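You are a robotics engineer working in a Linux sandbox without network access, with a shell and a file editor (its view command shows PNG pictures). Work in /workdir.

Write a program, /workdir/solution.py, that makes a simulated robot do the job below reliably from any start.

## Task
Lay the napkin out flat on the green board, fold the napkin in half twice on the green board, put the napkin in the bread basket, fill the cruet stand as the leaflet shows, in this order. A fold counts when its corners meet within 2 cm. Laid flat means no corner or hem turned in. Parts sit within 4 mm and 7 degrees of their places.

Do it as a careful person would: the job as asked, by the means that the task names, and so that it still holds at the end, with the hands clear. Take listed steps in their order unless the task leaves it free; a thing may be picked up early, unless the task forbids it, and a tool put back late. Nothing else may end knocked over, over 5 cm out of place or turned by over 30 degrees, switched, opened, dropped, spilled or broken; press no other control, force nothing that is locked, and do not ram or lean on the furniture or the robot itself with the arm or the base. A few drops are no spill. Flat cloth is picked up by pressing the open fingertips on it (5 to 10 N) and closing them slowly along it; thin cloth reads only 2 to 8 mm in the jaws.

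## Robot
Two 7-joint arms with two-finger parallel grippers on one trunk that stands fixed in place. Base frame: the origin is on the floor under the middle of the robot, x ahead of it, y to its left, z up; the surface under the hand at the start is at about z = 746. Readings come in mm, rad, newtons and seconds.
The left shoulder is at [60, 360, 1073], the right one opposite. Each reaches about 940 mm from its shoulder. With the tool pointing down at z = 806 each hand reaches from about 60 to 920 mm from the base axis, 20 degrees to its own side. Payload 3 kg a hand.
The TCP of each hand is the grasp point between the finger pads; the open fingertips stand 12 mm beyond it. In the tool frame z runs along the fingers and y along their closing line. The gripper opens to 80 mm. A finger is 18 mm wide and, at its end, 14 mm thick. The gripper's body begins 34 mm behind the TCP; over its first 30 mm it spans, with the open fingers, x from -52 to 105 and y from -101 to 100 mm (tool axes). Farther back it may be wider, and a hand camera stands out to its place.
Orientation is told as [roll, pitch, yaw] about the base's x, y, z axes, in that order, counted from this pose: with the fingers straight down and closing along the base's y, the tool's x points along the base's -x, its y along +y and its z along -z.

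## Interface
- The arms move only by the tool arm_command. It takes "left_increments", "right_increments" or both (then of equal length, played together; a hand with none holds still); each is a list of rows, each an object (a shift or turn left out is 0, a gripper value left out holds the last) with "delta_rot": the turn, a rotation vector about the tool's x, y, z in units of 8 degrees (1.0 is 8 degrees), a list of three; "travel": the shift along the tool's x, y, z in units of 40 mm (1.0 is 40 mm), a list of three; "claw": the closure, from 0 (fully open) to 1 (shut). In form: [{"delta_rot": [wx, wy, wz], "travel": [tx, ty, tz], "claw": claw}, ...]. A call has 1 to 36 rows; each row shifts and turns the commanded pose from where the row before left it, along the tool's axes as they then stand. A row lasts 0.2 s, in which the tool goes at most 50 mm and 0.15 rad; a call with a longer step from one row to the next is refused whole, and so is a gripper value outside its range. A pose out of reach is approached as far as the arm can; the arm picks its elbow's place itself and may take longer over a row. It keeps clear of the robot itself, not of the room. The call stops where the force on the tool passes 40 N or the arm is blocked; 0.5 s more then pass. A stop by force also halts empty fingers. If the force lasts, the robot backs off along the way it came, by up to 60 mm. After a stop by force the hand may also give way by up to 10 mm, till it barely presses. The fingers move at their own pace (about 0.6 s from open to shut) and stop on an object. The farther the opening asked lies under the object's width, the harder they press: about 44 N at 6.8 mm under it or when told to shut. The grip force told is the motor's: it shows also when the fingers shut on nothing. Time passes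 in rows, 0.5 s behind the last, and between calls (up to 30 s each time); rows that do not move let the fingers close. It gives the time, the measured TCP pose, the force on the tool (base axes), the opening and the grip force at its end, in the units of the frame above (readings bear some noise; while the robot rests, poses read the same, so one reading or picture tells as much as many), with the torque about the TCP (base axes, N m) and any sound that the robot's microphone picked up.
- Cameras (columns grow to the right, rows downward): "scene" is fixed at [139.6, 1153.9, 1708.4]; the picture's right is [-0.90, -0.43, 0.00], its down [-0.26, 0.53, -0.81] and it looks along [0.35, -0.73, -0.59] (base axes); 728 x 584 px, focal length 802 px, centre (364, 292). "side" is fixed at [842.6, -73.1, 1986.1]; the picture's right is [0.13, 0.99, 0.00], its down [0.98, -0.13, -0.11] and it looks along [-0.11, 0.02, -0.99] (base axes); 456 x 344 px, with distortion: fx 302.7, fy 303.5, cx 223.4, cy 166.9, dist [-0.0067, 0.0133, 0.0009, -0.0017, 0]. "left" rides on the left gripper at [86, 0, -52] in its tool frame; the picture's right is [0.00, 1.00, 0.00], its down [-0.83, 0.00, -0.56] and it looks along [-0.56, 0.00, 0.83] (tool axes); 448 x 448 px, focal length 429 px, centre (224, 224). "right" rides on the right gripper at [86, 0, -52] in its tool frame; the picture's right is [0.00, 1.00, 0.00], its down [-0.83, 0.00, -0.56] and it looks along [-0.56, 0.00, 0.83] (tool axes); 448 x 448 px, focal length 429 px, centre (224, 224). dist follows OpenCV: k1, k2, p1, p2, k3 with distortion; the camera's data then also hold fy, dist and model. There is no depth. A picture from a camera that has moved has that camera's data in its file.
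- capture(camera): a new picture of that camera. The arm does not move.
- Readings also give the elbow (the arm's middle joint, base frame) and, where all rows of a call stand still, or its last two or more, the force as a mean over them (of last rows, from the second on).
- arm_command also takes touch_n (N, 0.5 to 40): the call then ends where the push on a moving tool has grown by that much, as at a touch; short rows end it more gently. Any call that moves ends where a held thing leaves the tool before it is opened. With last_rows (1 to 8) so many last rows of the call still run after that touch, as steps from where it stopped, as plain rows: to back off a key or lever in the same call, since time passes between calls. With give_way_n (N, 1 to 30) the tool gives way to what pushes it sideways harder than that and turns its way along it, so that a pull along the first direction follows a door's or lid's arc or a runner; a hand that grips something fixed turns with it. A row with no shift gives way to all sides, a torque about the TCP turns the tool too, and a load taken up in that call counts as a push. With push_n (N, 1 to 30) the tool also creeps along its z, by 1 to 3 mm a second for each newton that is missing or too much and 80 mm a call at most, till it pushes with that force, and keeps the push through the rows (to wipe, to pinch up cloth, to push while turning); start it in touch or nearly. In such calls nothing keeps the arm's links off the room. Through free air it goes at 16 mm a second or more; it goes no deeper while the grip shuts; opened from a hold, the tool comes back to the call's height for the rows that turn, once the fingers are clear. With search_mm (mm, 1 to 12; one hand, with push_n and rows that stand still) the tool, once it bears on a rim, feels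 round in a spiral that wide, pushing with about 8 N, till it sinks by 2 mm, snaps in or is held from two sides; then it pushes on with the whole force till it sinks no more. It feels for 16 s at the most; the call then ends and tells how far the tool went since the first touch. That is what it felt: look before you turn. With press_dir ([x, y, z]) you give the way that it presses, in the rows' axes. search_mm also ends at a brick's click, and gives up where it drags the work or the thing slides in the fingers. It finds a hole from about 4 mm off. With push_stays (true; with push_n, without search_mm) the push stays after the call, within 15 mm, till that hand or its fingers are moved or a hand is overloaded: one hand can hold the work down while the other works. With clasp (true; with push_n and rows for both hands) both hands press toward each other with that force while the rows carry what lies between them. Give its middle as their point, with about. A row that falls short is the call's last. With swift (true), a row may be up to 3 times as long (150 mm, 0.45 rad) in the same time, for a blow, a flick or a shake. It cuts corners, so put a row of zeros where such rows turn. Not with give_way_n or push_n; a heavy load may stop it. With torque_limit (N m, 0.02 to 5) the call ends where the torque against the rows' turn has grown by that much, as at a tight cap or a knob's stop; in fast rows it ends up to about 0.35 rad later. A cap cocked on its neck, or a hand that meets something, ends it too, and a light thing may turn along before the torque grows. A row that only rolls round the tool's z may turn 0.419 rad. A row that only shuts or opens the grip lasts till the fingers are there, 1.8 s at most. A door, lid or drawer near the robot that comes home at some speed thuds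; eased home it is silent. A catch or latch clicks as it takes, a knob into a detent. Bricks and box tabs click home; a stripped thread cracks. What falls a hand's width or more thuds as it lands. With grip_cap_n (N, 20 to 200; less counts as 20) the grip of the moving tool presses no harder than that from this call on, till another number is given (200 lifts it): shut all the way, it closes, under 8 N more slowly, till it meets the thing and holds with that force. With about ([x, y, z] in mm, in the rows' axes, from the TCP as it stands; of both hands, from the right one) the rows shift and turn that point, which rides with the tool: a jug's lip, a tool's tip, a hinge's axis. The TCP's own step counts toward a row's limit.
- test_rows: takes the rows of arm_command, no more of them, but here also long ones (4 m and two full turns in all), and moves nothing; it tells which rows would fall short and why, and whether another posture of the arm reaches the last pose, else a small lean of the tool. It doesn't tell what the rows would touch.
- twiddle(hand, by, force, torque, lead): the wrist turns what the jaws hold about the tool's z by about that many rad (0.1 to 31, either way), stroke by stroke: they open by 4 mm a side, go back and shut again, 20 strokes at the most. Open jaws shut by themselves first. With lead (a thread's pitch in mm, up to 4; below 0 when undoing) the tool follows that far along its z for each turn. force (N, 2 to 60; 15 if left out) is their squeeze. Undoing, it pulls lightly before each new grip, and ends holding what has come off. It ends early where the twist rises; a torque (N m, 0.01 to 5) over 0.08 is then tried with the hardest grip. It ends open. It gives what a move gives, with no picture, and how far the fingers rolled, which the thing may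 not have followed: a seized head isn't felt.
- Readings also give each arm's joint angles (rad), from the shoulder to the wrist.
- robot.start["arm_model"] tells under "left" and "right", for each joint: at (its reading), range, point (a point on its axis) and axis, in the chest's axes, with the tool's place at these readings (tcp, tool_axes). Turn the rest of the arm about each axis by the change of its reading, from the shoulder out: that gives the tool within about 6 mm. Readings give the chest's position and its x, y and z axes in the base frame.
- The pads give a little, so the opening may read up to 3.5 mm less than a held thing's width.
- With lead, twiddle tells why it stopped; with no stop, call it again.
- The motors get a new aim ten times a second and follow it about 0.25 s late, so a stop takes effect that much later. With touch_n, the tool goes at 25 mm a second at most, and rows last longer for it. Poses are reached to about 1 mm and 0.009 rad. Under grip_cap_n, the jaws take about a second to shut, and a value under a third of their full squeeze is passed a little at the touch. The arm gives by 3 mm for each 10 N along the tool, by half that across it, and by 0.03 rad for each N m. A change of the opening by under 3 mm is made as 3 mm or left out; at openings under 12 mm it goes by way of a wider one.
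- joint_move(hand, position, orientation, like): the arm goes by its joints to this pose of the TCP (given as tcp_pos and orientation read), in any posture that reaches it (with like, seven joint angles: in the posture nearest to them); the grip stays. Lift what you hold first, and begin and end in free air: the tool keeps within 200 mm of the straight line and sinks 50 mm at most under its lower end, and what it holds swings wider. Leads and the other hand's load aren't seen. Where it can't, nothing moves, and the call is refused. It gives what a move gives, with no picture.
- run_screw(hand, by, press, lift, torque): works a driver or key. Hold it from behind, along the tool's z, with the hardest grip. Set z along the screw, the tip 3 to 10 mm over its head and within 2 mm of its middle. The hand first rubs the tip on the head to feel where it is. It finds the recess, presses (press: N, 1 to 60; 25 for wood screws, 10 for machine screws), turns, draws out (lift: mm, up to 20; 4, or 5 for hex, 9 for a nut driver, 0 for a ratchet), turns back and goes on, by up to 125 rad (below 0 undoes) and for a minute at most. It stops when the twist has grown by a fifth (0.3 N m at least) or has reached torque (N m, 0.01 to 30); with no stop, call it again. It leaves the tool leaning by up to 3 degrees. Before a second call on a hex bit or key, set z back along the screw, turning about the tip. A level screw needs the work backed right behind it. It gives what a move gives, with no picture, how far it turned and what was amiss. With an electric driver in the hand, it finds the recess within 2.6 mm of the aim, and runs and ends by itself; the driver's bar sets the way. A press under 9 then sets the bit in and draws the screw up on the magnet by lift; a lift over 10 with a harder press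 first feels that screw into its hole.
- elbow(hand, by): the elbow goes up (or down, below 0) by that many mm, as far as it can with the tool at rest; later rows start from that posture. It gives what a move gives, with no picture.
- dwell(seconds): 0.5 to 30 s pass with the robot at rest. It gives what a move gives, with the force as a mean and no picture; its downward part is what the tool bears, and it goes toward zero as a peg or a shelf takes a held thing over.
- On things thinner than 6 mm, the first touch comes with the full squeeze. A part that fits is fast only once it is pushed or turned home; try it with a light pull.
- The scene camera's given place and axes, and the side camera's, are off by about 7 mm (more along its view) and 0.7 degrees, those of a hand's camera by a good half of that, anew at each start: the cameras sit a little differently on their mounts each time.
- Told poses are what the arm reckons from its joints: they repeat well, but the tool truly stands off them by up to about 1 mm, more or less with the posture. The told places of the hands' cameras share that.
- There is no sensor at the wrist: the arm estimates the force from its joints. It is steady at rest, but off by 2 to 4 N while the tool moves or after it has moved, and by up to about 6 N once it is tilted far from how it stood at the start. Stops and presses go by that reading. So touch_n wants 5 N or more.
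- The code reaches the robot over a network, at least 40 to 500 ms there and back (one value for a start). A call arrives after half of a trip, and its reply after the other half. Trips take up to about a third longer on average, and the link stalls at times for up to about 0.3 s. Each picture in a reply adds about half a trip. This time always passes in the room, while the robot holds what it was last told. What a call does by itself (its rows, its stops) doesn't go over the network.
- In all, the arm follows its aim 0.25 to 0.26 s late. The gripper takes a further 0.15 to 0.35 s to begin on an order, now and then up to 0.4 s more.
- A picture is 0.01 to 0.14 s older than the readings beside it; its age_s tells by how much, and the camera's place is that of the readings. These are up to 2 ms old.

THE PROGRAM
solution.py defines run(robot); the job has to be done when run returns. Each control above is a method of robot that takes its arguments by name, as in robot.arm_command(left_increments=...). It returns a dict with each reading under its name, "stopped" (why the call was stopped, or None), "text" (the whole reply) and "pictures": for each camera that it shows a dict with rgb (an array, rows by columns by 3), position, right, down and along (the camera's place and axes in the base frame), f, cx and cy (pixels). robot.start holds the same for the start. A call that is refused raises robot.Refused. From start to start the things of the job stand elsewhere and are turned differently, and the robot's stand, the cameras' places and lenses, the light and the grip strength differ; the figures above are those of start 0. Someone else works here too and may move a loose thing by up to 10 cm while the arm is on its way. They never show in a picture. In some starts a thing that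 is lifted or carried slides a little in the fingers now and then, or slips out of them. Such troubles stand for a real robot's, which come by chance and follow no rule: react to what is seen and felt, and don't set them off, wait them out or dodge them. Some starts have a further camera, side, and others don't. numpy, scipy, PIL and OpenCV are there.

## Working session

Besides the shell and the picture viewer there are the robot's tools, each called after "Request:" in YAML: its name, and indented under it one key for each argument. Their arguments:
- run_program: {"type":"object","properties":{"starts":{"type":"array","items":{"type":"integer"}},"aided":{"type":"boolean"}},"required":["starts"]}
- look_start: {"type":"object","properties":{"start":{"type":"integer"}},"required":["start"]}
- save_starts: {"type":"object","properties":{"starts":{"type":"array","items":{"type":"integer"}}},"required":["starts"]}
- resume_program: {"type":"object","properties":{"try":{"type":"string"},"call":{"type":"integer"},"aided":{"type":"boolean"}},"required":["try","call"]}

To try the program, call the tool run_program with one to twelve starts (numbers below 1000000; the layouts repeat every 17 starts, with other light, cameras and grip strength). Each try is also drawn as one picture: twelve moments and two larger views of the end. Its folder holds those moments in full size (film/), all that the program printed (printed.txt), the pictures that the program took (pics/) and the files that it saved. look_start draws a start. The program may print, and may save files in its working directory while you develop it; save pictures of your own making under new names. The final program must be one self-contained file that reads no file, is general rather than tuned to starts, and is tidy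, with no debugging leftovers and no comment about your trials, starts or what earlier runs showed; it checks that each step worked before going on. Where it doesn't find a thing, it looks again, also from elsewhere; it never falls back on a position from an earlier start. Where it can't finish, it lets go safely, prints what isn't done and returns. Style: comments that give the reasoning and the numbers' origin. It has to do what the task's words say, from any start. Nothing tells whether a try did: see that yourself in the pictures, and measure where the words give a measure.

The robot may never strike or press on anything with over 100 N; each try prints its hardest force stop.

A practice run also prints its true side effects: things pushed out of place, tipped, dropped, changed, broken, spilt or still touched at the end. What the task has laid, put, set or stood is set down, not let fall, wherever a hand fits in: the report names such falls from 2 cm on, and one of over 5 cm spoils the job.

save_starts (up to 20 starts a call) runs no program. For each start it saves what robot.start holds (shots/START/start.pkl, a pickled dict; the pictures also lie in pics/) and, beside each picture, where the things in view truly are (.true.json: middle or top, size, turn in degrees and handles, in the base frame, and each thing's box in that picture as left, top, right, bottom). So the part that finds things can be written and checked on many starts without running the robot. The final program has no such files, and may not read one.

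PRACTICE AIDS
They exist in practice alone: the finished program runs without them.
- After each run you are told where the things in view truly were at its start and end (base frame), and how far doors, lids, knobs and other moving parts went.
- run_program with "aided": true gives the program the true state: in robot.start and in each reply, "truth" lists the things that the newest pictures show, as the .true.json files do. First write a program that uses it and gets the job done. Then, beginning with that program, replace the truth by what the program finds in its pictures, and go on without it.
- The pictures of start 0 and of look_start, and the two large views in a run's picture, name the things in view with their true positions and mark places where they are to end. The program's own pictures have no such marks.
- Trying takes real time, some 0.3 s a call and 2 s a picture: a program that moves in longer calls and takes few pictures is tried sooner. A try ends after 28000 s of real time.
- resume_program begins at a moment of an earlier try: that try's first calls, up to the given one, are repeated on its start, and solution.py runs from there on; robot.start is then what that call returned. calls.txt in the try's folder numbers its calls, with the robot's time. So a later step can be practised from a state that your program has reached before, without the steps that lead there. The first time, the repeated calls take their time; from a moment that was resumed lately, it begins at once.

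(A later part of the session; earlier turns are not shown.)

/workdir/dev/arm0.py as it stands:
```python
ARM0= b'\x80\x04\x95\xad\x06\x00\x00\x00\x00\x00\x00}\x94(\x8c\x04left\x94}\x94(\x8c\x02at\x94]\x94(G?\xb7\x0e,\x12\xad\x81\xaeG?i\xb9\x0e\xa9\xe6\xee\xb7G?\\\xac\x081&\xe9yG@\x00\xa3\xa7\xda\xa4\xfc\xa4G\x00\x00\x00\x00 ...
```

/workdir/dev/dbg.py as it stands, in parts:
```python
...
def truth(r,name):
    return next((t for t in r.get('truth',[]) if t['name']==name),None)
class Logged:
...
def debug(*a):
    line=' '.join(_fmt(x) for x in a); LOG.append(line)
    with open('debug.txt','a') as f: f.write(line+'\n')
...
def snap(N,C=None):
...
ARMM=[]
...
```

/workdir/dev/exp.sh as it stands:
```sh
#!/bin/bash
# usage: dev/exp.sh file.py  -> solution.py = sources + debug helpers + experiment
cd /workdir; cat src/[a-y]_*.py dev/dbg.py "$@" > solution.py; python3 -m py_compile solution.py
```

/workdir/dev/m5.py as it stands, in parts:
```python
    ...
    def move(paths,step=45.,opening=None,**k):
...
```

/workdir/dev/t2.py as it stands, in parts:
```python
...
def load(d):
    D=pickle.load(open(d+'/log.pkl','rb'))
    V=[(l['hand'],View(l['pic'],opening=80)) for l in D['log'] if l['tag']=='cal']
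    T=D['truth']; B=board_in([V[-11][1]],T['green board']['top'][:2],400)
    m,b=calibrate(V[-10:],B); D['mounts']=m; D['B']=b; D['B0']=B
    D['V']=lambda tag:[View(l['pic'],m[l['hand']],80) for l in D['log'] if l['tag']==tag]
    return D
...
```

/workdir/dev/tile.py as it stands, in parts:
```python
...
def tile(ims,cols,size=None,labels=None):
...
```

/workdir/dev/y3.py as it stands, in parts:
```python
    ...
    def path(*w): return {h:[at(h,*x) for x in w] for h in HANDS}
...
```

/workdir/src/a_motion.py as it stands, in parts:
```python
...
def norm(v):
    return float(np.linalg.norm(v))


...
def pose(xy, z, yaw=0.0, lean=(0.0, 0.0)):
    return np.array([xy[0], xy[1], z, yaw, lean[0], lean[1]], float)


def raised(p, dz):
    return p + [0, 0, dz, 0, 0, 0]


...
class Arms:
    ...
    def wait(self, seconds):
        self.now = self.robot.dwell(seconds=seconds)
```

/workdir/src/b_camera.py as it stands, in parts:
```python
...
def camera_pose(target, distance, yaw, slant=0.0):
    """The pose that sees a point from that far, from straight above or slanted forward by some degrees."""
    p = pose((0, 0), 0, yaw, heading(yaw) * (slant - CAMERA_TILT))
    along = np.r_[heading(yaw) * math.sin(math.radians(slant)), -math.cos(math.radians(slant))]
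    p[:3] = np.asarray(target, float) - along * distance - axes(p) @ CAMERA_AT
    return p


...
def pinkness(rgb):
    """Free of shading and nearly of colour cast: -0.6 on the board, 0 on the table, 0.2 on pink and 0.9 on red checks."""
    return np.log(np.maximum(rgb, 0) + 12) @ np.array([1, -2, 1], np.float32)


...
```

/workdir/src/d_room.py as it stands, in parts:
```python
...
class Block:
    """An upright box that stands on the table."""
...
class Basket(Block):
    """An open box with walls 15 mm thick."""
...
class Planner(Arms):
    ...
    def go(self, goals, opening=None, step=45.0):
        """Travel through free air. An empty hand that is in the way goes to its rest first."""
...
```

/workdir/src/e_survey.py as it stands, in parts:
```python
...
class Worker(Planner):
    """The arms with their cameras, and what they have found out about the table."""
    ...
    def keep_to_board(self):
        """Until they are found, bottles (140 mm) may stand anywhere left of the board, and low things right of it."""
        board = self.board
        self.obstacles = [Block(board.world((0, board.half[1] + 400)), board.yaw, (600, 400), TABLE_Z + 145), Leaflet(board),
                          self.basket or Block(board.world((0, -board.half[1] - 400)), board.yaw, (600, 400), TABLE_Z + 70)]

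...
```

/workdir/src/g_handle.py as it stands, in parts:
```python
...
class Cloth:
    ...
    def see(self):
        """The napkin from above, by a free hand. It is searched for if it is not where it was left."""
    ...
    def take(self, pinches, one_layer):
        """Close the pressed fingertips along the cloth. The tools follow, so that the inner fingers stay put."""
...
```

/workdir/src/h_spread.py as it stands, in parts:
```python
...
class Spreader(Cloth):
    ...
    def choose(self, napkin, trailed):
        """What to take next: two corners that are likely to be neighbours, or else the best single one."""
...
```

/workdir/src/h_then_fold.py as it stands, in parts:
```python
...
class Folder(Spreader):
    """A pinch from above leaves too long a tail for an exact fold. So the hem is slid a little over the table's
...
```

View /workdir/view/a.png

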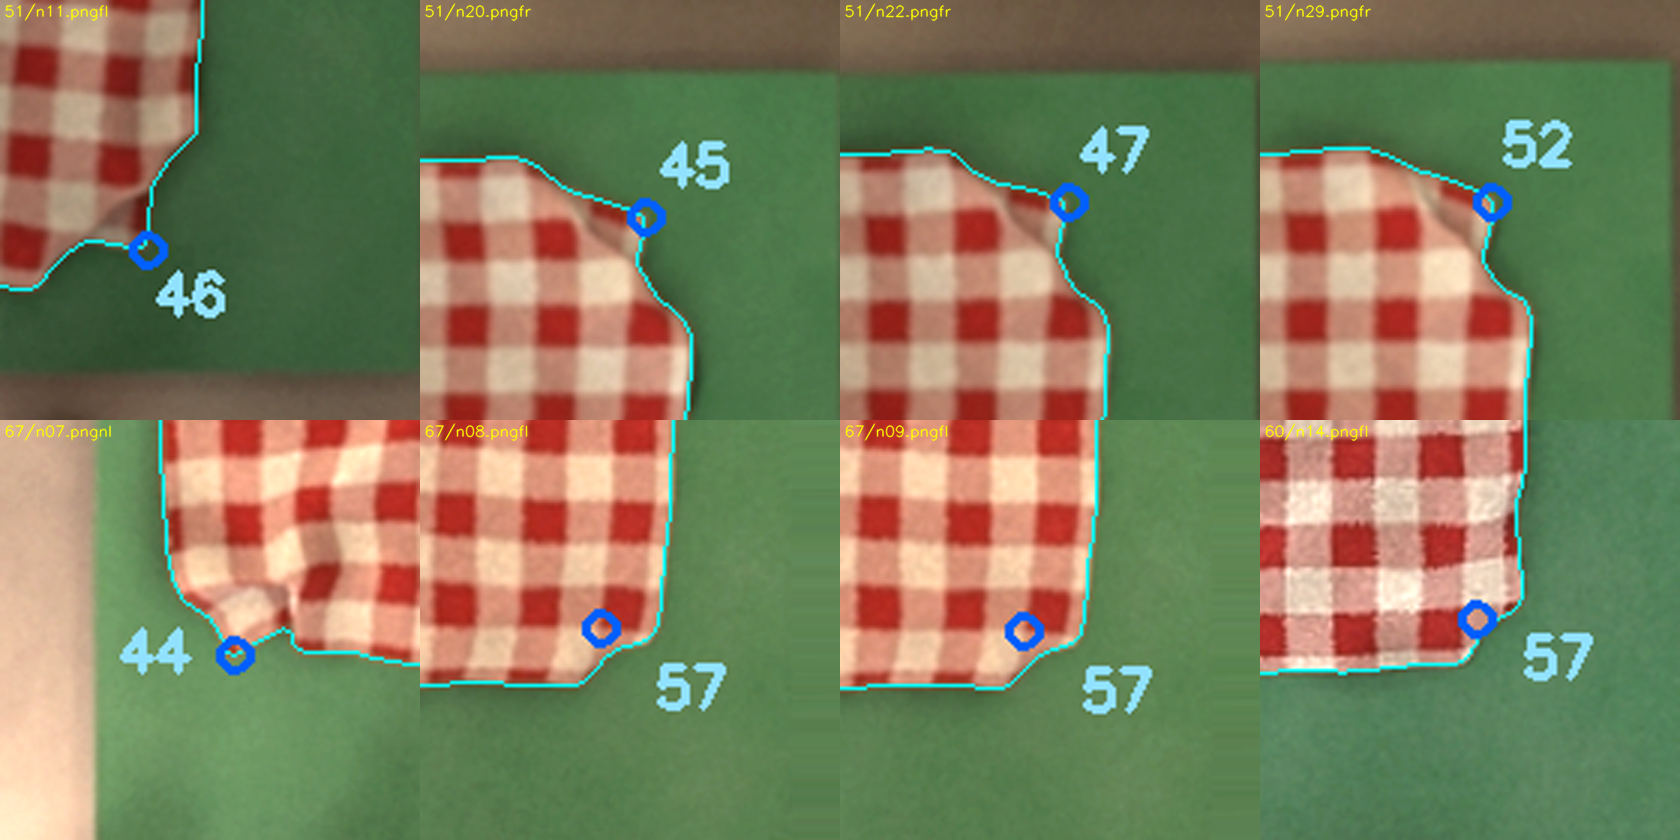

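```bash
cd /workdir && cat dev/arm0.py | cut -c1-1500; ls dev; cat dev/m5.py | cut -c1-400; grep -l "def ik\|def fk" dev/*.py; grep -E "^(MOUNTS|basket|edge)" runs/093*/debug.txt | cut -c1-200; sed -n 1,5p runs/093_start55/calls.txt | cut -c1-200
```

```text
ARM0= b'\x80\x04\x95\xad\x06\x00\x00\x00\x00\x00\x00}\x94(\x8c\x04left\x94}\x94(\x8c\x02at\x94]\x94(G?\xb7\x0e,\x12\xad\x81\xaeG?i\xb9\x0e\xa9\xe6\xee\xb7G?\\\xac\x081&\xe9yG@\x00\xa3\xa7\xda\xa4\xfc\xa4G\x00\x00\x00\x00\x00\x00\x00\x00G?\xf0\xef\x15a\x91\x14\x90G?\xb7\x97$tS\x8e\xf3e\x8c\x05range\x94]\x94(]\x94(G\xc0\x06\xe6\x12\x83\x90B\xd9G@\x06\xe6\x12\x83\x90B\xd9e]\x94(G\xbf\xfb\xa5e\x7f\xb6\x99\x85G?\xfb\xa5e\x7f\xb6\x99\x85e]\x94(G\xc0\x06\xe6\x12\x83\x90B\xd9G@\x06\xe6\x12\x83\x90B\xd9e]\x94(G?\xba\xce\xee\x0f<\xb3\xe5G@\x08K\x82\x7f\xa1\xa0\xcfe]\x94(G\xc0\x06\xe6\x12\x83\x90B\xd9G@\x06\xe6\x12\x83\x90B\xd9e]\x94(G\xbf\xe2nC\xaay\xbb\xaeG@\x08\xfe=\x1c\xc1\x00\xe7e]\x94(G\xc0\r.\x92O"}\x03G@\x00\x9d\x92\xb7\xfe\x08\xafee\x8c\x05point\x94]\x94(]\x94(G@N\x00\x00\x00\x00\x00\x00G@v\x80\x00\x00\x00\x00\x00G\x00\x00\x00\x00\x00\x00\x00\x00e]\x94(G@N\x00\x00\x00\x00\x00\x00G@v\x80\x00\x00\x00\x00\x00G\x00\x00\x00\x00\x00\x00\x00\x00e]\x94(G@N\x80\x00\x00\x00\x00\x00G@v~fffffG@s\xc0\x00\x00\x00\x00\x00e]\x94(G@a\xe333333G@v\x04\xcc\xcc\xcc\xcc\xcdG@s\xbb33333e]\x94(G@\x80%\x99\x99\x99\x99\x9aG@s\xe0\x00\x00\x00\x00\x00G@h\xec\xcc\xcc\xcc\xcc\xcde]\x94(G@\x80%\x99\x99\x99\x99\x9aG@s\xe0\x00\x00\x00\x00\x00G@h\xec\xcc\xcc\xcc\xcc\xcde]\x94(G@\x82\xe333333G@s^fffffG@W \x00\x00\x00\x00\x00ee\x8c\x04axis\x94]\x94(]\x94(G\x00\x00\x00\x00\x00\x00\x00\x00G\x00\x00\x00\x00\x00\x00\x00\x00G\xbf\xf0\x00\x00\x00\x00\x00\x00e]\x94(G?\xb7\x03\xaf\xb7\xe9\x0f\xf9G?\xef\xdei\xadB\xc3\xcaG
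arm0.py
b1.py
base.py
crop.py
dbg.py
e1.py
e2.py
e3.py
e4.py
exp.sh
f1.py
f2.py
f3.py
fake.py
k1.py
last.sh
lib0.py
log.sh
m0.py
m1.py
m2.py
m3.py
m4.py
m5.py
mont.py
mont2.py
mount0.pkl
n0.py
n1.py
n2.py
n3.py
old_fold.txt
over.json
pics.sh
pst.py
show.sh
summ.py
t1.py
t2.py
t3.py
t4.py
t5.py
t6.py
t7.py
t8.py
t9.py
tile.py
u1.py
w1.py
w2.py
x1.py
x2.py
x3.py
x4.py
x5.py
x6.py
x7.py
x_common.py
y1.py
y10.py
y11.py
y12.py
y13.py
y14.py
y15.py
y16.py
y17.py
y18.py
y19.py
y2.py
y20.py
y21.py
y22.py
y23.py
y24.py
y3.py
y4.py
y5.py
y6.py
y7.py
y8.py
y9.py
y_common.py
y_e.py
y_pair.py
y_s.py
y_z.py
y_z2.py
z1.py
z2.py
z3.py
z4.py
z5.py
def known5(robot):
    ARMM.append(pickle.loads(ARM0)); robot,A=start(robot)
    A.mounts={'left':np.array([-1.1,1.05,1.99,0.24,-0.34,0.28]),'right':np.array([-1.55,0.02,1.59,0.02,-0.27,0.26])}
    A.board=Block((595.6,-60.2),0.107,(205,210),746); A.table_edge=-245; A.basket=Basket((844,-439),-10.2,(124,123),782); A.keep_to_board()
    C=Folder(A); C.place=A.board.world((-100,-30)); return robot,A,C
def watch(robot,A,cams):
    old=A.send
    def send(rows,**k):
        s=old(rows,**k)
        if min(A.at(h)[2] for h in rows)<860:
            for c in cams: r=robot.capture(camera=c)
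            t=truth(robot.capture(camera='scene'),'napkin')
            debug('   w',robot.n,{h[0]:(A.at(h)[:3],A.width(h)) for h in rows},np.array(t['own_corners']) if t else '')
        return s
    A.send=send; return old
def stepwise(robot,A,C,cams=()):
    old=A.move
    def move(paths,step=45.,opening=None,**k):
        if (min(np.atleast_2d(p)[-1][2] for p in paths.values())>800 and not A.held) or 'push_n' in k: return old(paths,step,opening,**k)
        P={h:np.vstack([A.aim[h],p]) for h,p in paths.items()}; m=len(P['right'])-1
        for t in ([m] if np.ndim(opening) or not A.held else range(1,m+1)):
            s=old(paths,step,opening,**k) if np.ndim(opening) or not A.held else old({h:p[t] for h,p in P.items()},step,opening,**k)
            if A.held and A.at('right')[2]<830:
                for c in cams: robot.capture(camera=c)
            tr=truth(robot.capture(camera='scene'),'napkin')
            debug(' w',robot.n,A.at('left')[:3],[A.width(h) for h in HANDS],np.array(tr['own_corners']) if tr else '')
            if s: break
        return s
    A.move=move
runs/093_start51/debug.txt:MOUNTS {left:[-2.77 -2.57 -6.0 0.23 -0.38 0.10] right:[0.80 -4.9 6.6 0.28 0.43 0.05]} [645 40] 0.01
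runs/093_start51/debug.txt:basket [860 -351] 1.04 [123 123]
runs/093_start51/debug.txt:edge -244 [-1.90 -0.80 0.00] stopped in row 9 (right hand): the force on the tool changed by as much as was asked; the commanded pose now lies on the row's line, as far alon
runs/093_start54/debug.txt:MOUNTS {left:[-0.54 1.61 5.7 -0.12 -0.27 -0.02] right:[2.84 4.1 2.50 -0.07 0.20 -0.02]} [644 91] 0.13
runs/093_start54/debug.txt:basket [870 -301] 12.4 [123 123]
runs/093_start54/debug.txt:edge -243 [-2.00 -1.00 -0.80] stopped in row 9 (right hand): the force on the tool changed by as much as was asked; the commanded pose now lies on the row's line, as far alo
runs/093_start55/debug.txt:MOUNTS {left:[-1.83 1.13 -2.52 0.30 -0.35 -0.02] right:[4.0 -1.15 -1.66 0.28 0.20 0.10]} [544 -60] 0.12
runs/093_start55/debug.txt:basket [844 -409] -0.56 [123 123]
runs/093_start55/debug.txt:edge -243 [2.30 0.10 0.70] stopped in row 10 (right hand): the force on the tool changed by as much as was asked; the commanded pose now lies on the row's line, as far along
runs/093_start59/debug.txt:MOUNTS {left:[-1.33 0.82 2.04 -0.16 0.31 -0.01] right:[1.61 2.35 0.88 -0.11 0.07 0.19]} [695 -62] -0.14
runs/093_start59/debug.txt:basket [929 -411] -4.0 [123 124]
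runs/093_start59/debug.txt:edge -244 [-1.00 1.10 1.00] stopped in row 9 (right hand): the force on the tool changed by as much as was asked; the commanded pose now lies on the row's line, as far along
runs/093_start60/debug.txt:MOUNTS {left:[0.73 -2.51 2.51 0.41 0.21 0.20] right:[-2.27 -2.96 -4.8 0.12 -0.08 0.14]} [543 39] 0.08
runs/093_start60/debug.txt:basket [760 -325] -3.1 [123 123]
runs/093_start60/debug.txt:edge -243 [-1.60 -1.00 0.90] stopped in row 10 (right hand): the force on the tool changed by as much as was asked; the commanded pose now lies on the row's line, as far alo
runs/093_start61/debug.txt:MOUNTS {left:[1.38 4.0 3.0 -0.21 0.23 0.04] right:[-0.83 -1.01 4.7 -0.04 0.36 0.30]} [496 -10.0] -0.13
runs/093_start61/debug.txt:basket [745 -357] 20.2 [123 123]
runs/093_start61/debug.txt:edge -245 [-0.10 1.90 -1.20] stopped in row 9 (right hand): the force on the tool changed by as much as was asked; the commanded pose now lies on the row's line, as far alon
runs/093_start64/debug.txt:MOUNTS {left:[-1.47 1.24 3.7 -0.05 -0.27 -0.06] right:[0.46 -0.89 4.0 0.02 -0.01 0.27]} [595 91] 0.08
runs/093_start64/debug.txt:basket [824 -303] 13.1 [123 123]
runs/093_start64/debug.txt:edge -244 [-2.90 -1.40 -0.40] stopped in row 9 (right hand): the force on the tool changed by as much as was asked; the commanded pose now lies on the row's line, as far alo
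runs/093_start67/debug.txt:MOUNTS {left:[-0.75 -1.40 0.56 -0.07 0.01 -0.07] right:[2.35 3.4 9.8 -0.30 0.34 0.01]} [645 91] 0.09
runs/093_start67/debug.txt:basket [895 -247] 23.2 [123 124]
runs/093_start67/debug.txt:edge -244 [-0.30 0.50 0.70] stopped in row 9 (right hand): the force on the tool changed by as much as was asked; the commanded pose now lies on the row's line, as far along
1 4.4 s arm_command
2 10.6 s arm_command
3 10.8 s capture
4 12.1 s arm_command
5 12.4 s capture
```

```bash
cd /workdir && cat dev/m0.py; cat dev/tile.py; python3 - <<'P'
import pickle,numpy as np
exec(open('dev/arm0.py').read()); M=pickle.loads(ARM0)
for h in M:
    print(h)
    for k,v in M[h].items(): print(' ',k,np.round(v,2).tolist())
P
ls shots | tr '\n' ' '
```

```text
import random
def start(robot):
    robot=Logged(robot,0); ROBOT.append(robot); A=Worker(robot); r=robot.capture(camera='scene')
    t=truth(r,'green board') or truth(robot.start,'green board'); A.board=Block((t.get('top') or t['centre'])[:2],0,(205,210),746)
    return robot,A
import sys,cv2,numpy as np
def tile(ims,cols,size=None,labels=None):
    out=[]
    for i,im in enumerate(ims):
        if size: 
            k=size/max(im.shape[:2]); im=cv2.resize(im,None,fx=k,fy=k,interpolation=cv2.INTER_CUBIC if k>1 else cv2.INTER_AREA)
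        if im.ndim==2: im=cv2.cvtColor(im,cv2.COLOR_GRAY2BGR)
        im=im.copy()
        if labels: cv2.putText(im,str(labels[i]),(4,16),0,.5,(0,255,255),1,cv2.LINE_AA)
        out.append(im)
    H=max(i.shape[0] for i in out); W=max(i.shape[1] for i in out)
    cols=min(cols,len(out)); rows=-(-len(out)//cols)
    M=np.zeros((rows*H,cols*W,3),np.uint8)
    for i,im in enumerate(out): M[i//cols*H:i//cols*H+im.shape[0],i%cols*W:i%cols*W+im.shape[1]]=im
    return M
if __name__=='__main__':
    out,cols,size,*fs=sys.argv[1:]
    cv2.imwrite(out,tile([cv2.imread(f) for f in fs],int(cols),int(size),['/'.join(f.split('/')[-3:]).replace('pics/','').replace('runs/','') for f in fs]))
left
  at [0.09, 0.0, 0.0, 2.08, 0.0, 1.06, 0.09]
  range [[-2.86, 2.86], [-1.73, 1.73], [-2.86, 2.86], [0.1, 3.04], [-2.86, 2.86], [-0.58, 3.12], [-3.65, 2.08]]
  point [[60.0, 360.0, 0.0], [60.0, 360.0, 0.0], [61.0, 359.9, 316.0], [143.1, 352.3, 315.7], [516.7, 318.0, 199.4], [516.7, 318.0, 199.4], [604.4, 309.9, 92.5]]
  axis [[0.0, 0.0, -1.0], [0.09, 1.0, 0.0], [-0.0, 0.0, -1.0], [0.09, 1.0, 0.0], [-0.87, 0.08, 0.49], [0.09, 1.0, 0.0], [-0.0, 0.0, 1.0]]
0 1 10 11 12 13 14 15 16 2 3 4 5 6 7 8 9 Traceback (most recent call last):
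  File "<stdin>", line 5, in <module>
    return _wrapfunc(a, 'round', decimals=decimals, out=out)
    return _wrapit(obj, method, *args, **kwds)
    result = getattr(arr, method)(*args, **kwds)
numpy._core._exceptions._UFuncOutputCastingError: Cannot cast ufunc 'multiply' output from dtype('float64') to dtype('bool') with casting rule 'same_kind'
```

```bash
cd /workdir && python3 - <<'P'
import numpy as np
L1=np.hypot(82.5,316); L2=np.hypot(82.5,384); a1=np.arctan2(82.5,316); a2=np.arctan2(82.5,384)
def ik(d,z,lam):
    l=np.radians(lam); w=np.array([d,z-1073])-88*np.array([np.cos(l),np.sin(l)])-207*np.array([np.sin(l),-np.cos(l)])
    r=np.hypot(*w); 
    if r>L1+L2: return None
    g=np.arccos((L1*L1+L2*L2-r*r)/(2*L1*L2)); q4=np.pi-g+a1+a2
    b=np.arccos((L1*L1+r*r-L2*L2)/(2*L1*r)); q2=np.arctan2(w[0],w[1])-b-a1
    return q2,q4,np.pi-q4-q2-l,w
print(ik(546.8,1065.5,0))
for z in (850,900,950,1000,1050,1100,1150):
    print(z,[max([l for l in range(0,140,2) if (s:=ik(d,z,l)) and s[2]>-0.5 and s[1]<2.95],default=None) for d in (450,500,550,600,650,700,750,800,850)])
P
```

```text
(np.float64(0.0035517823568801954), np.float64(2.0792332400466265), np.float64(1.0588076311862864), array([458.8, 199.5]))
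850 [32, 34, 38, 40, 44, 48, 52, 58, 66]
900 [36, 38, 42, 44, 48, 52, 56, 60, 66]
950 [42, 44, 46, 48, 52, 54, 58, 62, 68]
1000 [44, 50, 50, 52, 56, 58, 62, 66, 72]
1050 [48, 54, 56, 58, 60, 62, 66, 70, 74]
1100 [54, 60, 60, 62, 64, 66, 68, 72, 78]
1150 [64, 66, 66, 66, 68, 70, 72, 76, 82]
```

```bash
cd /workdir && python3 - <<'P'
import re,glob,pickle,numpy as np
out={}
for d in sorted(glob.glob('runs/093_start*')):
    s=int(d.split('start')[1]); t=open(d+'/debug.txt').read()
    m,c,y=pickle.load(open(d+'/cal.pkl','rb'))
    b=[float(x) for x in re.findall(r'-?[\d.]+',re.search(r'^basket.*',t,re.M).group())]
    e=float(re.search(r'^edge (\S+)',t,re.M).group(1))
    out[s]=([round(float(x),2) for x in np.r_[m['left'],m['right']]],[round(float(x),2) for x in (*c,y)],b[:3],e)
open('dev/known.py','w').write('CAL='+repr(out)+'''
def known(robot,start=None):
    """Skips the survey: the calibration of an earlier run of the same start, told by the true basket and board."""
    if 'arm_model' not in robot.start: ARMM.append(pickle.loads(ARM0))
    robot=Logged(robot,0); ROBOT.append(robot); A=Worker(robot)
    if start is None:
        T={t['name']:t for t in reversed(robot.start['truth'])}; g=lambda n:np.array(T[n].get('top') or T[n].get('centre') or T[n].get('middle'))[:2]
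        start=min(CAL,key=lambda s:norm(g('green board')-CAL[s][1][:2])+norm(g('bread basket')-CAL[s][2][:2]))
    m,c,b,e=CAL[start]; A.mounts={'left':np.array(m[:6]),'right':np.array(m[6:])}
    A.board=Block(c[:2],c[2],(205,210),746); A.table_edge=e; A.basket=Basket(b[:2],b[2],(123,123),782); A.keep_to_board()
    return robot,A
''')
P
python3 - <<'P'
import json,glob
print(open(glob.glob('/workdir/shots/4/*scene.true.json')[0] if glob.glob('/workdir/shots/4/*scene.true.json') else glob.glob('/workdir/shots/4/pics/*scene.true.json')[0]).read()[:900])
P
cat > dev/a1.py <<'P'
def run(robot):
    robot,A=known(robot); C=Folder(A); N=C.see(); snap(N,N.corners); C.take(C.choose(N,False),False)
    if not A.held: N=C.see(); C.take(C.choose(N,False),False)
    h=list(A.held)[0]
    debug(A.move({h:[raised(A.aim[h],300),pose((540,-20),1330,-60)]},30))
    debug(A.go({'left':camera_pose((540,-20,1010),370,-90,90)},80),A.now['left_joint angles'])
    for yaw in range(-60,181,40):
        debug(A.move({h:pose((540,-20),1330,yaw)},30)); A.wait(1.0)
        r=robot.capture(camera='left'); t=truth(r,'napkin'); debug(yaw,robot.n,np.array(t['own_corners']) if t else None)
    robot.capture(camera='scene')
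P
dev/exp.sh dev/arm0.py dev/known.py dev/a1.py
```

```text
{"time_s": 0.0, "things": [{"name": "napkin", "centre": [497.0, -403.0, 755.0], "corners": [[380.0, -473.0, 742.0], [527.0, -516.0, 741.0], [608.0, -374.0, 754.0], [419.0, -317.0, 741.0]], "top_z": 794.0, "own_corners": [[542.0, -359.0, 741.0], [591.0, -427.0, 747.0], [527.0, -516.0, 741.0], [419.0, -317.0, 741.0]], "lies_open": 0.31, "box": [294, 396, 430, 543]}, {"name": "green board", "top": [545.0, -60.0, 746.0], "size": [420.0, 410.0], "yaw": 90.0}, {"name": "bread basket", "top": [844.0, -408.0, 745.0], "size": [227.0, 227.0], "yaw": -91.0}, {"name": "cruet stand", "centre": [630.0, 273.0, 796.0], "size": [176.0, 120.0, 113.0], "yaw": -90.0, "tilt": 0, "foot_top_z": [740.0, 853.0], "box": [227, 185, 303, 254]}, {"name": "oil cruet", "centre": [438.0, 336.0, 810.0], "size": [42.0, 42.0, 140.0], "yaw": 83.0, "tilt": 0, "foot_top_z": [740.0, 880.0], "box": [158, 184, 184, 245]}, {"nam
```

Request:
run_program:
  starts: [55,59,60,64]
  aided: true

```text
start 55: the program ran to its end; ended at 64 s after 33 calls; force stops 0; side effects: napkin is still touched; picture: runs/094_start55/film.png
truly, at the start (base frame, mm): napkin middle [497.0, -403.0, 755.0], its own corners [[542.0, -359.0, 741.0], [592.0, -427.0, 747.0], [527.0, -515.0, 741.0], [419.0, -317.0, 741.0]], 31% lying open; green board top [545.0, -60.0, 746.0], turned 90.0 degrees; bread basket top [844.0, -408.0, 745.0], turned -91.0 degrees; cruet stand middle [630.0, 273.0, 796.0], turned -90.0 degrees; oil cruet middle [438.0, 336.0, 810.0], turned 83.0 degrees; chilli oil bottle middle [513.0, 284.0, 789.0], turned -121.0 degrees; vinegar cruet middle [620.0, 450.0, 810.0], turned -85.0 degrees; salt shaker middle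 [517.0, 190.0, 773.0], turned -171.0 degrees; toothpick holder middle [549.0, 451.0, 771.0], turned -160.0 degrees; pepper shaker middle [424.0, 243.0, 773.0], turned 43.0 degrees; cruet stand leaflet middle [865.0, 140.0, 873.0], turned -87.0 degrees
truly, at the end (base frame, mm): napkin middle [541.0, -22.0, 1118.0], its own corners [[493.0, -35.0, 916.0], [545.0, -18.0, 1030.0], [525.0, -15.0, 1298.0], [582.0, 38.0, 1040.0]], 10% lying open; green board top [545.0, -60.0, 746.0], turned 90.0 degrees; bread basket top [844.0, -408.0, 745.0], turned -91.0 degrees; cruet stand middle [630.0, 273.0, 796.0], turned -90.0 degrees; oil cruet middle [438.0, 336.0, 810.0], turned 83.0 degrees; chilli oil bottle middle [513.0, 284.0, 789.0], turned -121.0 degrees; vinegar cruet middle [620.0, 450.0, 810.0], turned -85.0 degrees; salt shaker middle [517.0, 190.0, 773.0], turned -171.0 degrees; pepper shaker middle [424.0, 243.0, 773.0], turned 43.0 degrees; cruet stand leaflet middle [865.0, 140.0, 873.0], turned -87.0 degrees

start 59: the program ran to its end; ended at 71 s after 34 calls; force stops 0; side effects: none; picture: runs/094_start59/film.png
truly, at the start (base frame, mm): napkin middle [607.0, -441.0, 756.0], its own corners [[656.0, -416.0, 741.0], [699.0, -469.0, 749.0], [631.0, -557.0, 741.0], [491.0, -367.0, 743.0]], 32% lying open; green board top [695.0, -60.0, 746.0], turned 90.0 degrees; bread basket top [929.0, -409.0, 745.0], turned -94.0 degrees; cruet stand middle [802.0, 292.0, 796.0], turned -20.0 degrees; oil cruet middle [637.0, 192.0, 810.0], turned 117.0 degrees; chilli oil bottle middle [563.0, 221.0, 789.0], turned 70.0 degrees; vinegar cruet middle [582.0, 325.0, 810.0], turned -96.0 degrees; salt shaker middle [635.0, 257.0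, 773.0], turned -62.0 degrees; toothpick holder middle [822.0, 442.0, 771.0], turned -64.0 degrees; pepper shaker middle [703.0, 166.0, 773.0], turned -72.0 degrees
truly, at the end (base frame, mm): napkin middle [605.0, -438.0, 755.0], its own corners [[656.0, -416.0, 741.0], [699.0, -468.0, 749.0], [621.0, -548.0, 741.0], [481.0, -364.0, 745.0]], 33% lying open; green board top [695.0, -60.0, 746.0], turned 90.0 degrees; bread basket top [929.0, -409.0, 745.0], turned -94.0 degrees; cruet stand middle [802.0, 292.0, 796.0], turned -20.0 degrees; oil cruet middle [637.0, 192.0, 810.0], turned 117.0 degrees; chilli oil bottle middle [563.0, 221.0, 789.0], turned 70.0 degrees; vinegar cruet middle [582.0, 325.0, 810.0], turned -96.0 degrees; salt shaker middle [635.0, 257.0, 773.0], turned -62.0 degrees; toothpick holder middle [822.0, 442.0, 771.0], turned -64.0 degrees; pepper shaker middle [703.0, 166.0, 773.0], turned -72.0 degrees

start 60: the program ran to its end; ended at 65 s after 33 calls; force stops 0; side effects: napkin is still touched; picture: runs/094_start60/film.png
truly, at the start (base frame, mm): napkin middle [486.0, -296.0, 758.0], its own corners [[546.0, -254.0, 741.0], [580.0, -345.0, 742.0], [464.0, -397.0, 741.0], [376.0, -181.0, 741.0]], 32% lying open; green board top [545.0, 40.0, 746.0], turned 90.0 degrees; bread basket top [761.0, -322.0, 745.0], turned -93.0 degrees; cruet stand middle [610.0, 370.0, 796.0], turned 86.0 degrees; oil cruet middle [571.0, 596.0, 810.0], turned 175.0 degrees; chilli oil bottle middle [484.0, 508.0, 789.0], turned -106.0 degrees; vinegar cruet middle [476.0, 271.0, 810.0], turned 38.0 degrees; salt shaker middle [479.0, 349.0, 773.0], turned -103.0 degrees; toothpick holder middle [569.0, 509.0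, 771.0], turned -124.0 degrees; pepper shaker middle [406.0, 369.0, 773.0], turned 33.0 degrees; bread basket middle [761.0, -322.0, 760.0], turned -93.0 degrees; cruet stand leaflet middle [884.0, 258.0, 873.0], turned -91.0 degrees
truly, at the end (base frame, mm): napkin middle [527.0, -21.0, 1130.0], its own corners [[475.0, 51.0, 1063.0], [519.0, -74.0, 921.0], [594.0, -21.0, 1040.0], [539.0, -33.0, 1299.0]], 13% lying open; green board top [545.0, 40.0, 746.0], turned 90.0 degrees; bread basket top [761.0, -322.0, 745.0], turned -93.0 degrees; cruet stand middle [610.0, 370.0, 796.0], turned 86.0 degrees; oil cruet middle [571.0, 596.0, 810.0], turned 175.0 degrees; chilli oil bottle middle [484.0, 508.0, 789.0], turned -106.0 degrees; vinegar cruet middle [476.0, 271.0, 810.0], turned 38.0 degrees; salt shaker middle [479.0, 349.0, 773.0], turned -103.0 degrees; toothpick holder middle [569.0, 509.0, 771.0], turned -124.0 degrees; pepper shaker middle [406.0, 369.0, 773.0], turned 33.0 degrees; cruet stand leaflet middle [884.0, 258.0, 873.0], turned -91.0 degrees

start 64: the program ran to its end; ended at 64 s after 32 calls; force stops 0; side effects: napkin is still touched; picture: runs/094_start64/film.png
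truly, at the start (base frame, mm): napkin middle [546.0, -238.0, 755.0], its own corners [[583.0, -183.0, 741.0], [628.0, -329.0, 741.0], [531.0, -365.0, 741.0], [430.0, -168.0, 741.0]], 36% lying open; green board top [595.0, 90.0, 746.0], turned 90.0 degrees; bread basket top [823.0, -303.0, 745.0], turned -77.0 degrees; cruet stand middle [701.0, 412.0, 796.0], turned -15.0 degrees; oil cruet middle [441.0, 413.0, 810.0], turned -151.0 degrees; chilli oil bottle middle [775.0, 554.0, 789.0], turned -111.0 degrees; vinegar cruet middle [550.0, 389.0, 810.0], turned -152.0 degrees; salt shaker middle [478.0, 319.0, 773.0], turned 144.0 degrees; toothpick holder middle [390.0, 322.0, 771.0], turned -107.0 degrees; pepper shaker middle [565.0, 469.0, 773.0], turned 9.0 degrees; bread basket middle [823.0, -303.0, 760.0], turned -77.0 degrees
truly, at the end (base frame, mm): napkin middle [540.0, -22.0, 1121.0], its own corners [[521.0, 12.0, 1041.0], [533.0, -9.0, 1300.0], [586.0, -86.0, 1056.0], [538.0, -22.0, 905.0]], 14% lying open; green board top [595.0, 90.0, 746.0], turned 90.0 degrees; bread basket top [823.0, -303.0, 745.0], turned -77.0 degrees; cruet stand middle [701.0, 412.0, 796.0], turned -15.0 degrees; oil cruet middle [441.0, 413.0, 810.0], turned -151.0 degrees; chilli oil bottle middle [775.0, 554.0, 789.0], turned -111.0 degrees; vinegar cruet middle [550.0, 389.0, 810.0], turned -152.0 degrees; salt shaker middle [478.0, 319.0, 773.0], turned 144.0 degrees; toothpick holder middle [390.0, 322.0, 771.0], turned -107.0 degrees; pepper shaker middle [565.0, 469.0, 773.0], turned 9.0 degrees
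```

```bash
cd /workdir && grep -v snap runs/094_start{55,59,64}/debug.txt -h | cut -c1-170; ls runs/094_start55/pics | tr '\n' ' '; python3 - <<'P'
import sys,glob,cv2,json,numpy as np; sys.path.insert(0,'dev'); from tile import tile
ims=[];nm=[]
for s in (55,60,64):
    for f in sorted(glob.glob(f'runs/094_start{s}/pics/*_left.png'))[-7:]:
        im=cv2.imread(f); J=json.load(open(f[:-4]+'.json'))
        ims.append(im[::-1,::-1][:,74:374]); nm.append(f.split('start')[1][:2]+f[-12:-9])
print(J)
cv2.imwrite('view/a.png',tile(ims,7,None,nm))
P
```

```text
take 46 11 {right:[[526 -515] 0.68 [502 -485 754 38 0.00 0.00] 2.10]}
None
None [0.70 -0.09 -0.79 2.33 0.99 1.22 -2.19]
None
-60 14 [[587 -39 918] [541 -36 1034] [538 -34 1302] [484 31 1039]]
None
-20 17 [[589 -18.0 917] [548 -28.0 1032] [548 -30 1301] [460 -31 1040]]
None
20 20 [[580 10.0 917] [544 -21.0 1031] [554 -22.0 1301] [515 -86 1038]]
None
60 23 [[554 30 917] [544 -19.0 1031] [553 -11.0 1301] [566 -83 1037]]
None
100 26 [[519 27.0 917] [543 -19.0 1032] [544 -4.0 1301] [600 -57 1038]]
None
140 29 [[495 2.00 916] [544 -21.0 1031] [531 -7.0 1299] [609 -8.0 1039]]
None
180 32 [[494 -35 916] [544 -20.0 1030] [525 -15.0 1298] [584 35 1040]]
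take 46 11 {right:[[629 -559] 0.73 [604 -530 754 40 0.00 0.00] 2.40]}
  !! 10 row 3 (right hand): the held thing left the tool [] sw [14 -2]
play stopped in row 3 (right hand): the held thing left the tool; [] {right:[590 -512 771 39 0.06 0.56]}
None
None [0.80 -0.10 -0.88 2.33 0.98 1.21 -2.18]
None
-60 15 [[656 -416 741] [699 -468 749] [621 -548 741] [481 -364 745]]
None
-20 18 [[656 -416 741] [699 -468 749] [621 -548 741] [481 -364 745]]
None
20 21 [[656 -416 741] [699 -468 749] [621 -548 741] [481 -364 745]]
None
60 24 [[656 -416 741] [699 -468 749] [621 -548 741] [481 -364 745]]
None
100 27 [[656 -416 741] [699 -468 749] [621 -548 741] [481 -364 745]]
None
140 30 [[656 -416 741] [699 -468 749] [621 -548 741] [481 -364 745]]
None
180 33 [[656 -416 741] [699 -468 749] [621 -548 741] [481 -364 745]]
take 46 11 {right:[[626 -328] 0.75 [607 -295 754 29.5 0.00 0.00] 2.20]}
None
None [0.68 -0.08 -0.76 2.33 0.99 1.23 -2.19]
None
-60 13 [[526 -57 1042] [533 -30 1301] [566 18.0 1040] [543 -27.0 907]]
None
-20 16 [[561 -60 1041] [542 -34 1301] [532 27.0 1039] [547 -18.0 906]]
None
20 19 [[579 -39 1042] [551 -30 1301] [492 16.0 1043] [546 -16.0 906]]
None
60 22 [[581 -10.0 1042] [555 -20.0 1301] [480 -46 1045] [536 -16.0 907]]
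None
100 25 [[569 6.0 1042] [551 -11.0 1300] [509 -82 1046] [525 -28.0 906]]
None
140 28 [[540 20.0 1041] [542 -6.0 1300] [549 -93 1049] [534 -21.0 906]]
None
180 31 [[516 12.0 1041] [533 -9.0 1300] [593 -78 1054] [537 -20.0 905]]
000_left.json 000_left.png 000_right.json 000_right.png 000_scene.json 000_scene.png 000_side.json 000_side.png 005_right.json 005_right.png 019_left.json 019_left.png 023_left.json 023_left.png 026_left.json 026_left.png 030_left.json 030_left.png 034_left.json 034_left.png 037_left.json 037_left.png 041_left.json 041_left.png 042_scene.json 042_scene.png {'position': [540.3, 350.5, 1009.5], 'right': [1.0, -0.0008, -0.0025], 'down': [0.0025, -0.0039, 1.0], 'along': [-0.0008, -1.0, -0.0039], 'f': 428.9, 'cx': 224.0, 'cy': 224.0, 'age_s': 0.049}
```

View /workdir/view/a.png

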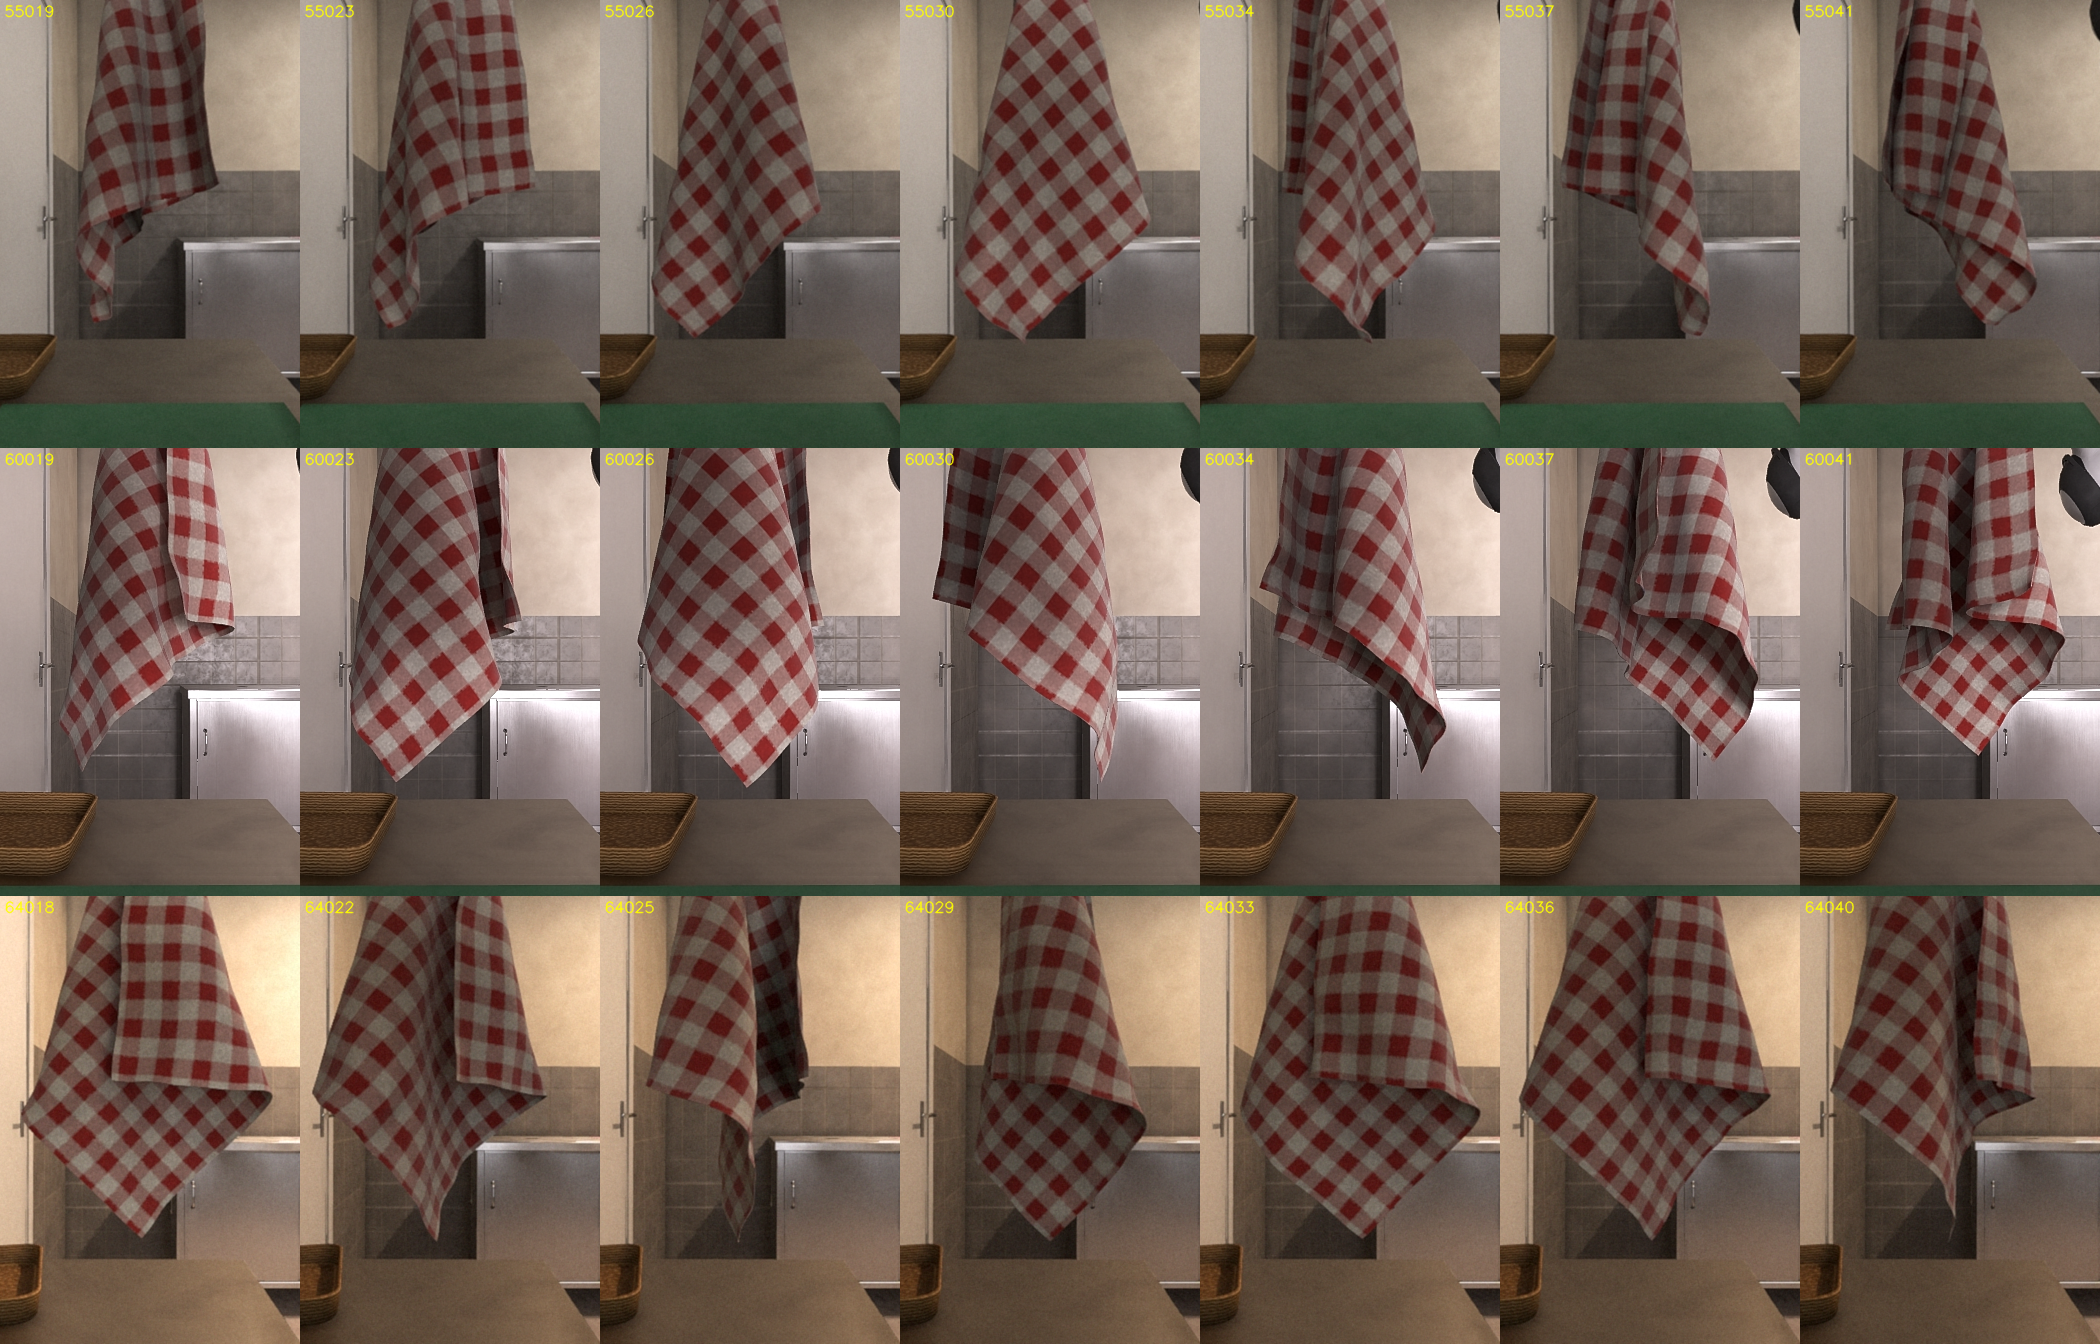

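```bash
cd /workdir && cp -r src src_old1 && cat dev/base.py | head -30; python3 - <<'P'
import sys,glob,cv2,json,numpy as np; sys.path.insert(0,'dev'); from tile import tile
exec(open('src/a_motion.py').read()); exec(open('src/b_camera.py').read())
ims=[]
for s in (55,60,64):
    for f in sorted(glob.glob(f'runs/094_start{s}/pics/*_left.png'))[-7::2]:
        im=cv2.imread(f)[::-1,::-1]; p=cv2.GaussianBlur(pinkness(im[...,::-1].astype(np.float32)),(0,0),1.2)
        print(s,np.round(np.percentile(p[:,:80],[5,50,95]),2),np.round(np.percentile(p[:,370:],[5,50,95]),2))
        ims.append(cv2.applyColorMap(np.clip((p+0.2)*320,0,255).astype(np.uint8),cv2.COLORMAP_TURBO))
cv2.imwrite('view/a.png',tile(ims,4,380))
P
```

```text
import glob,json,os,sys,pickle
import numpy as np,cv2
sys.path.insert(0,'/workdir/dev')
from tile import tile
exec(''.join(open(f).read() for f in sorted(glob.glob('/workdir/src/[a-y]_*.py'))))
def loadpic(f):
    d=json.load(open(f[:-4]+'.json')); d['rgb']=cv2.imread(f)[...,::-1].copy(); return d
def loadview(f): return View(loadpic(f))
def save(name,im): cv2.imwrite('/workdir/view/'+name+'.png',im[...,::-1] if im.ndim==3 else im)
55 [-0.17 -0.    0.02] [-0.04  0.02  0.06]
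55 [-0.17 -0.    0.02] [-0.04  0.02  0.06]
55 [-0.17 -0.    0.02] [-0.04  0.02  0.06]
55 [-0.16 -0.    0.02] [-0.04  0.02  0.06]
60 [-0.12  0.05  0.07] [0.01 0.07 0.11]
60 [-0.12  0.05  0.08] [0.02 0.07 0.11]
60 [-0.12  0.05  0.08] [0.02 0.07 0.11]
60 [-0.12  0.05  0.08] [0.03 0.07 0.11]
64 [-0.15 -0.02  0.01] [-0.15  0.02  0.06]
64 [-0.15 -0.02  0.01] [-0.07  0.01  0.06]
64 [-0.15 -0.02  0.01] [-0.06  0.01  0.06]
64 [-0.15 -0.02  0.01] [-0.06  0.01  0.06]
```

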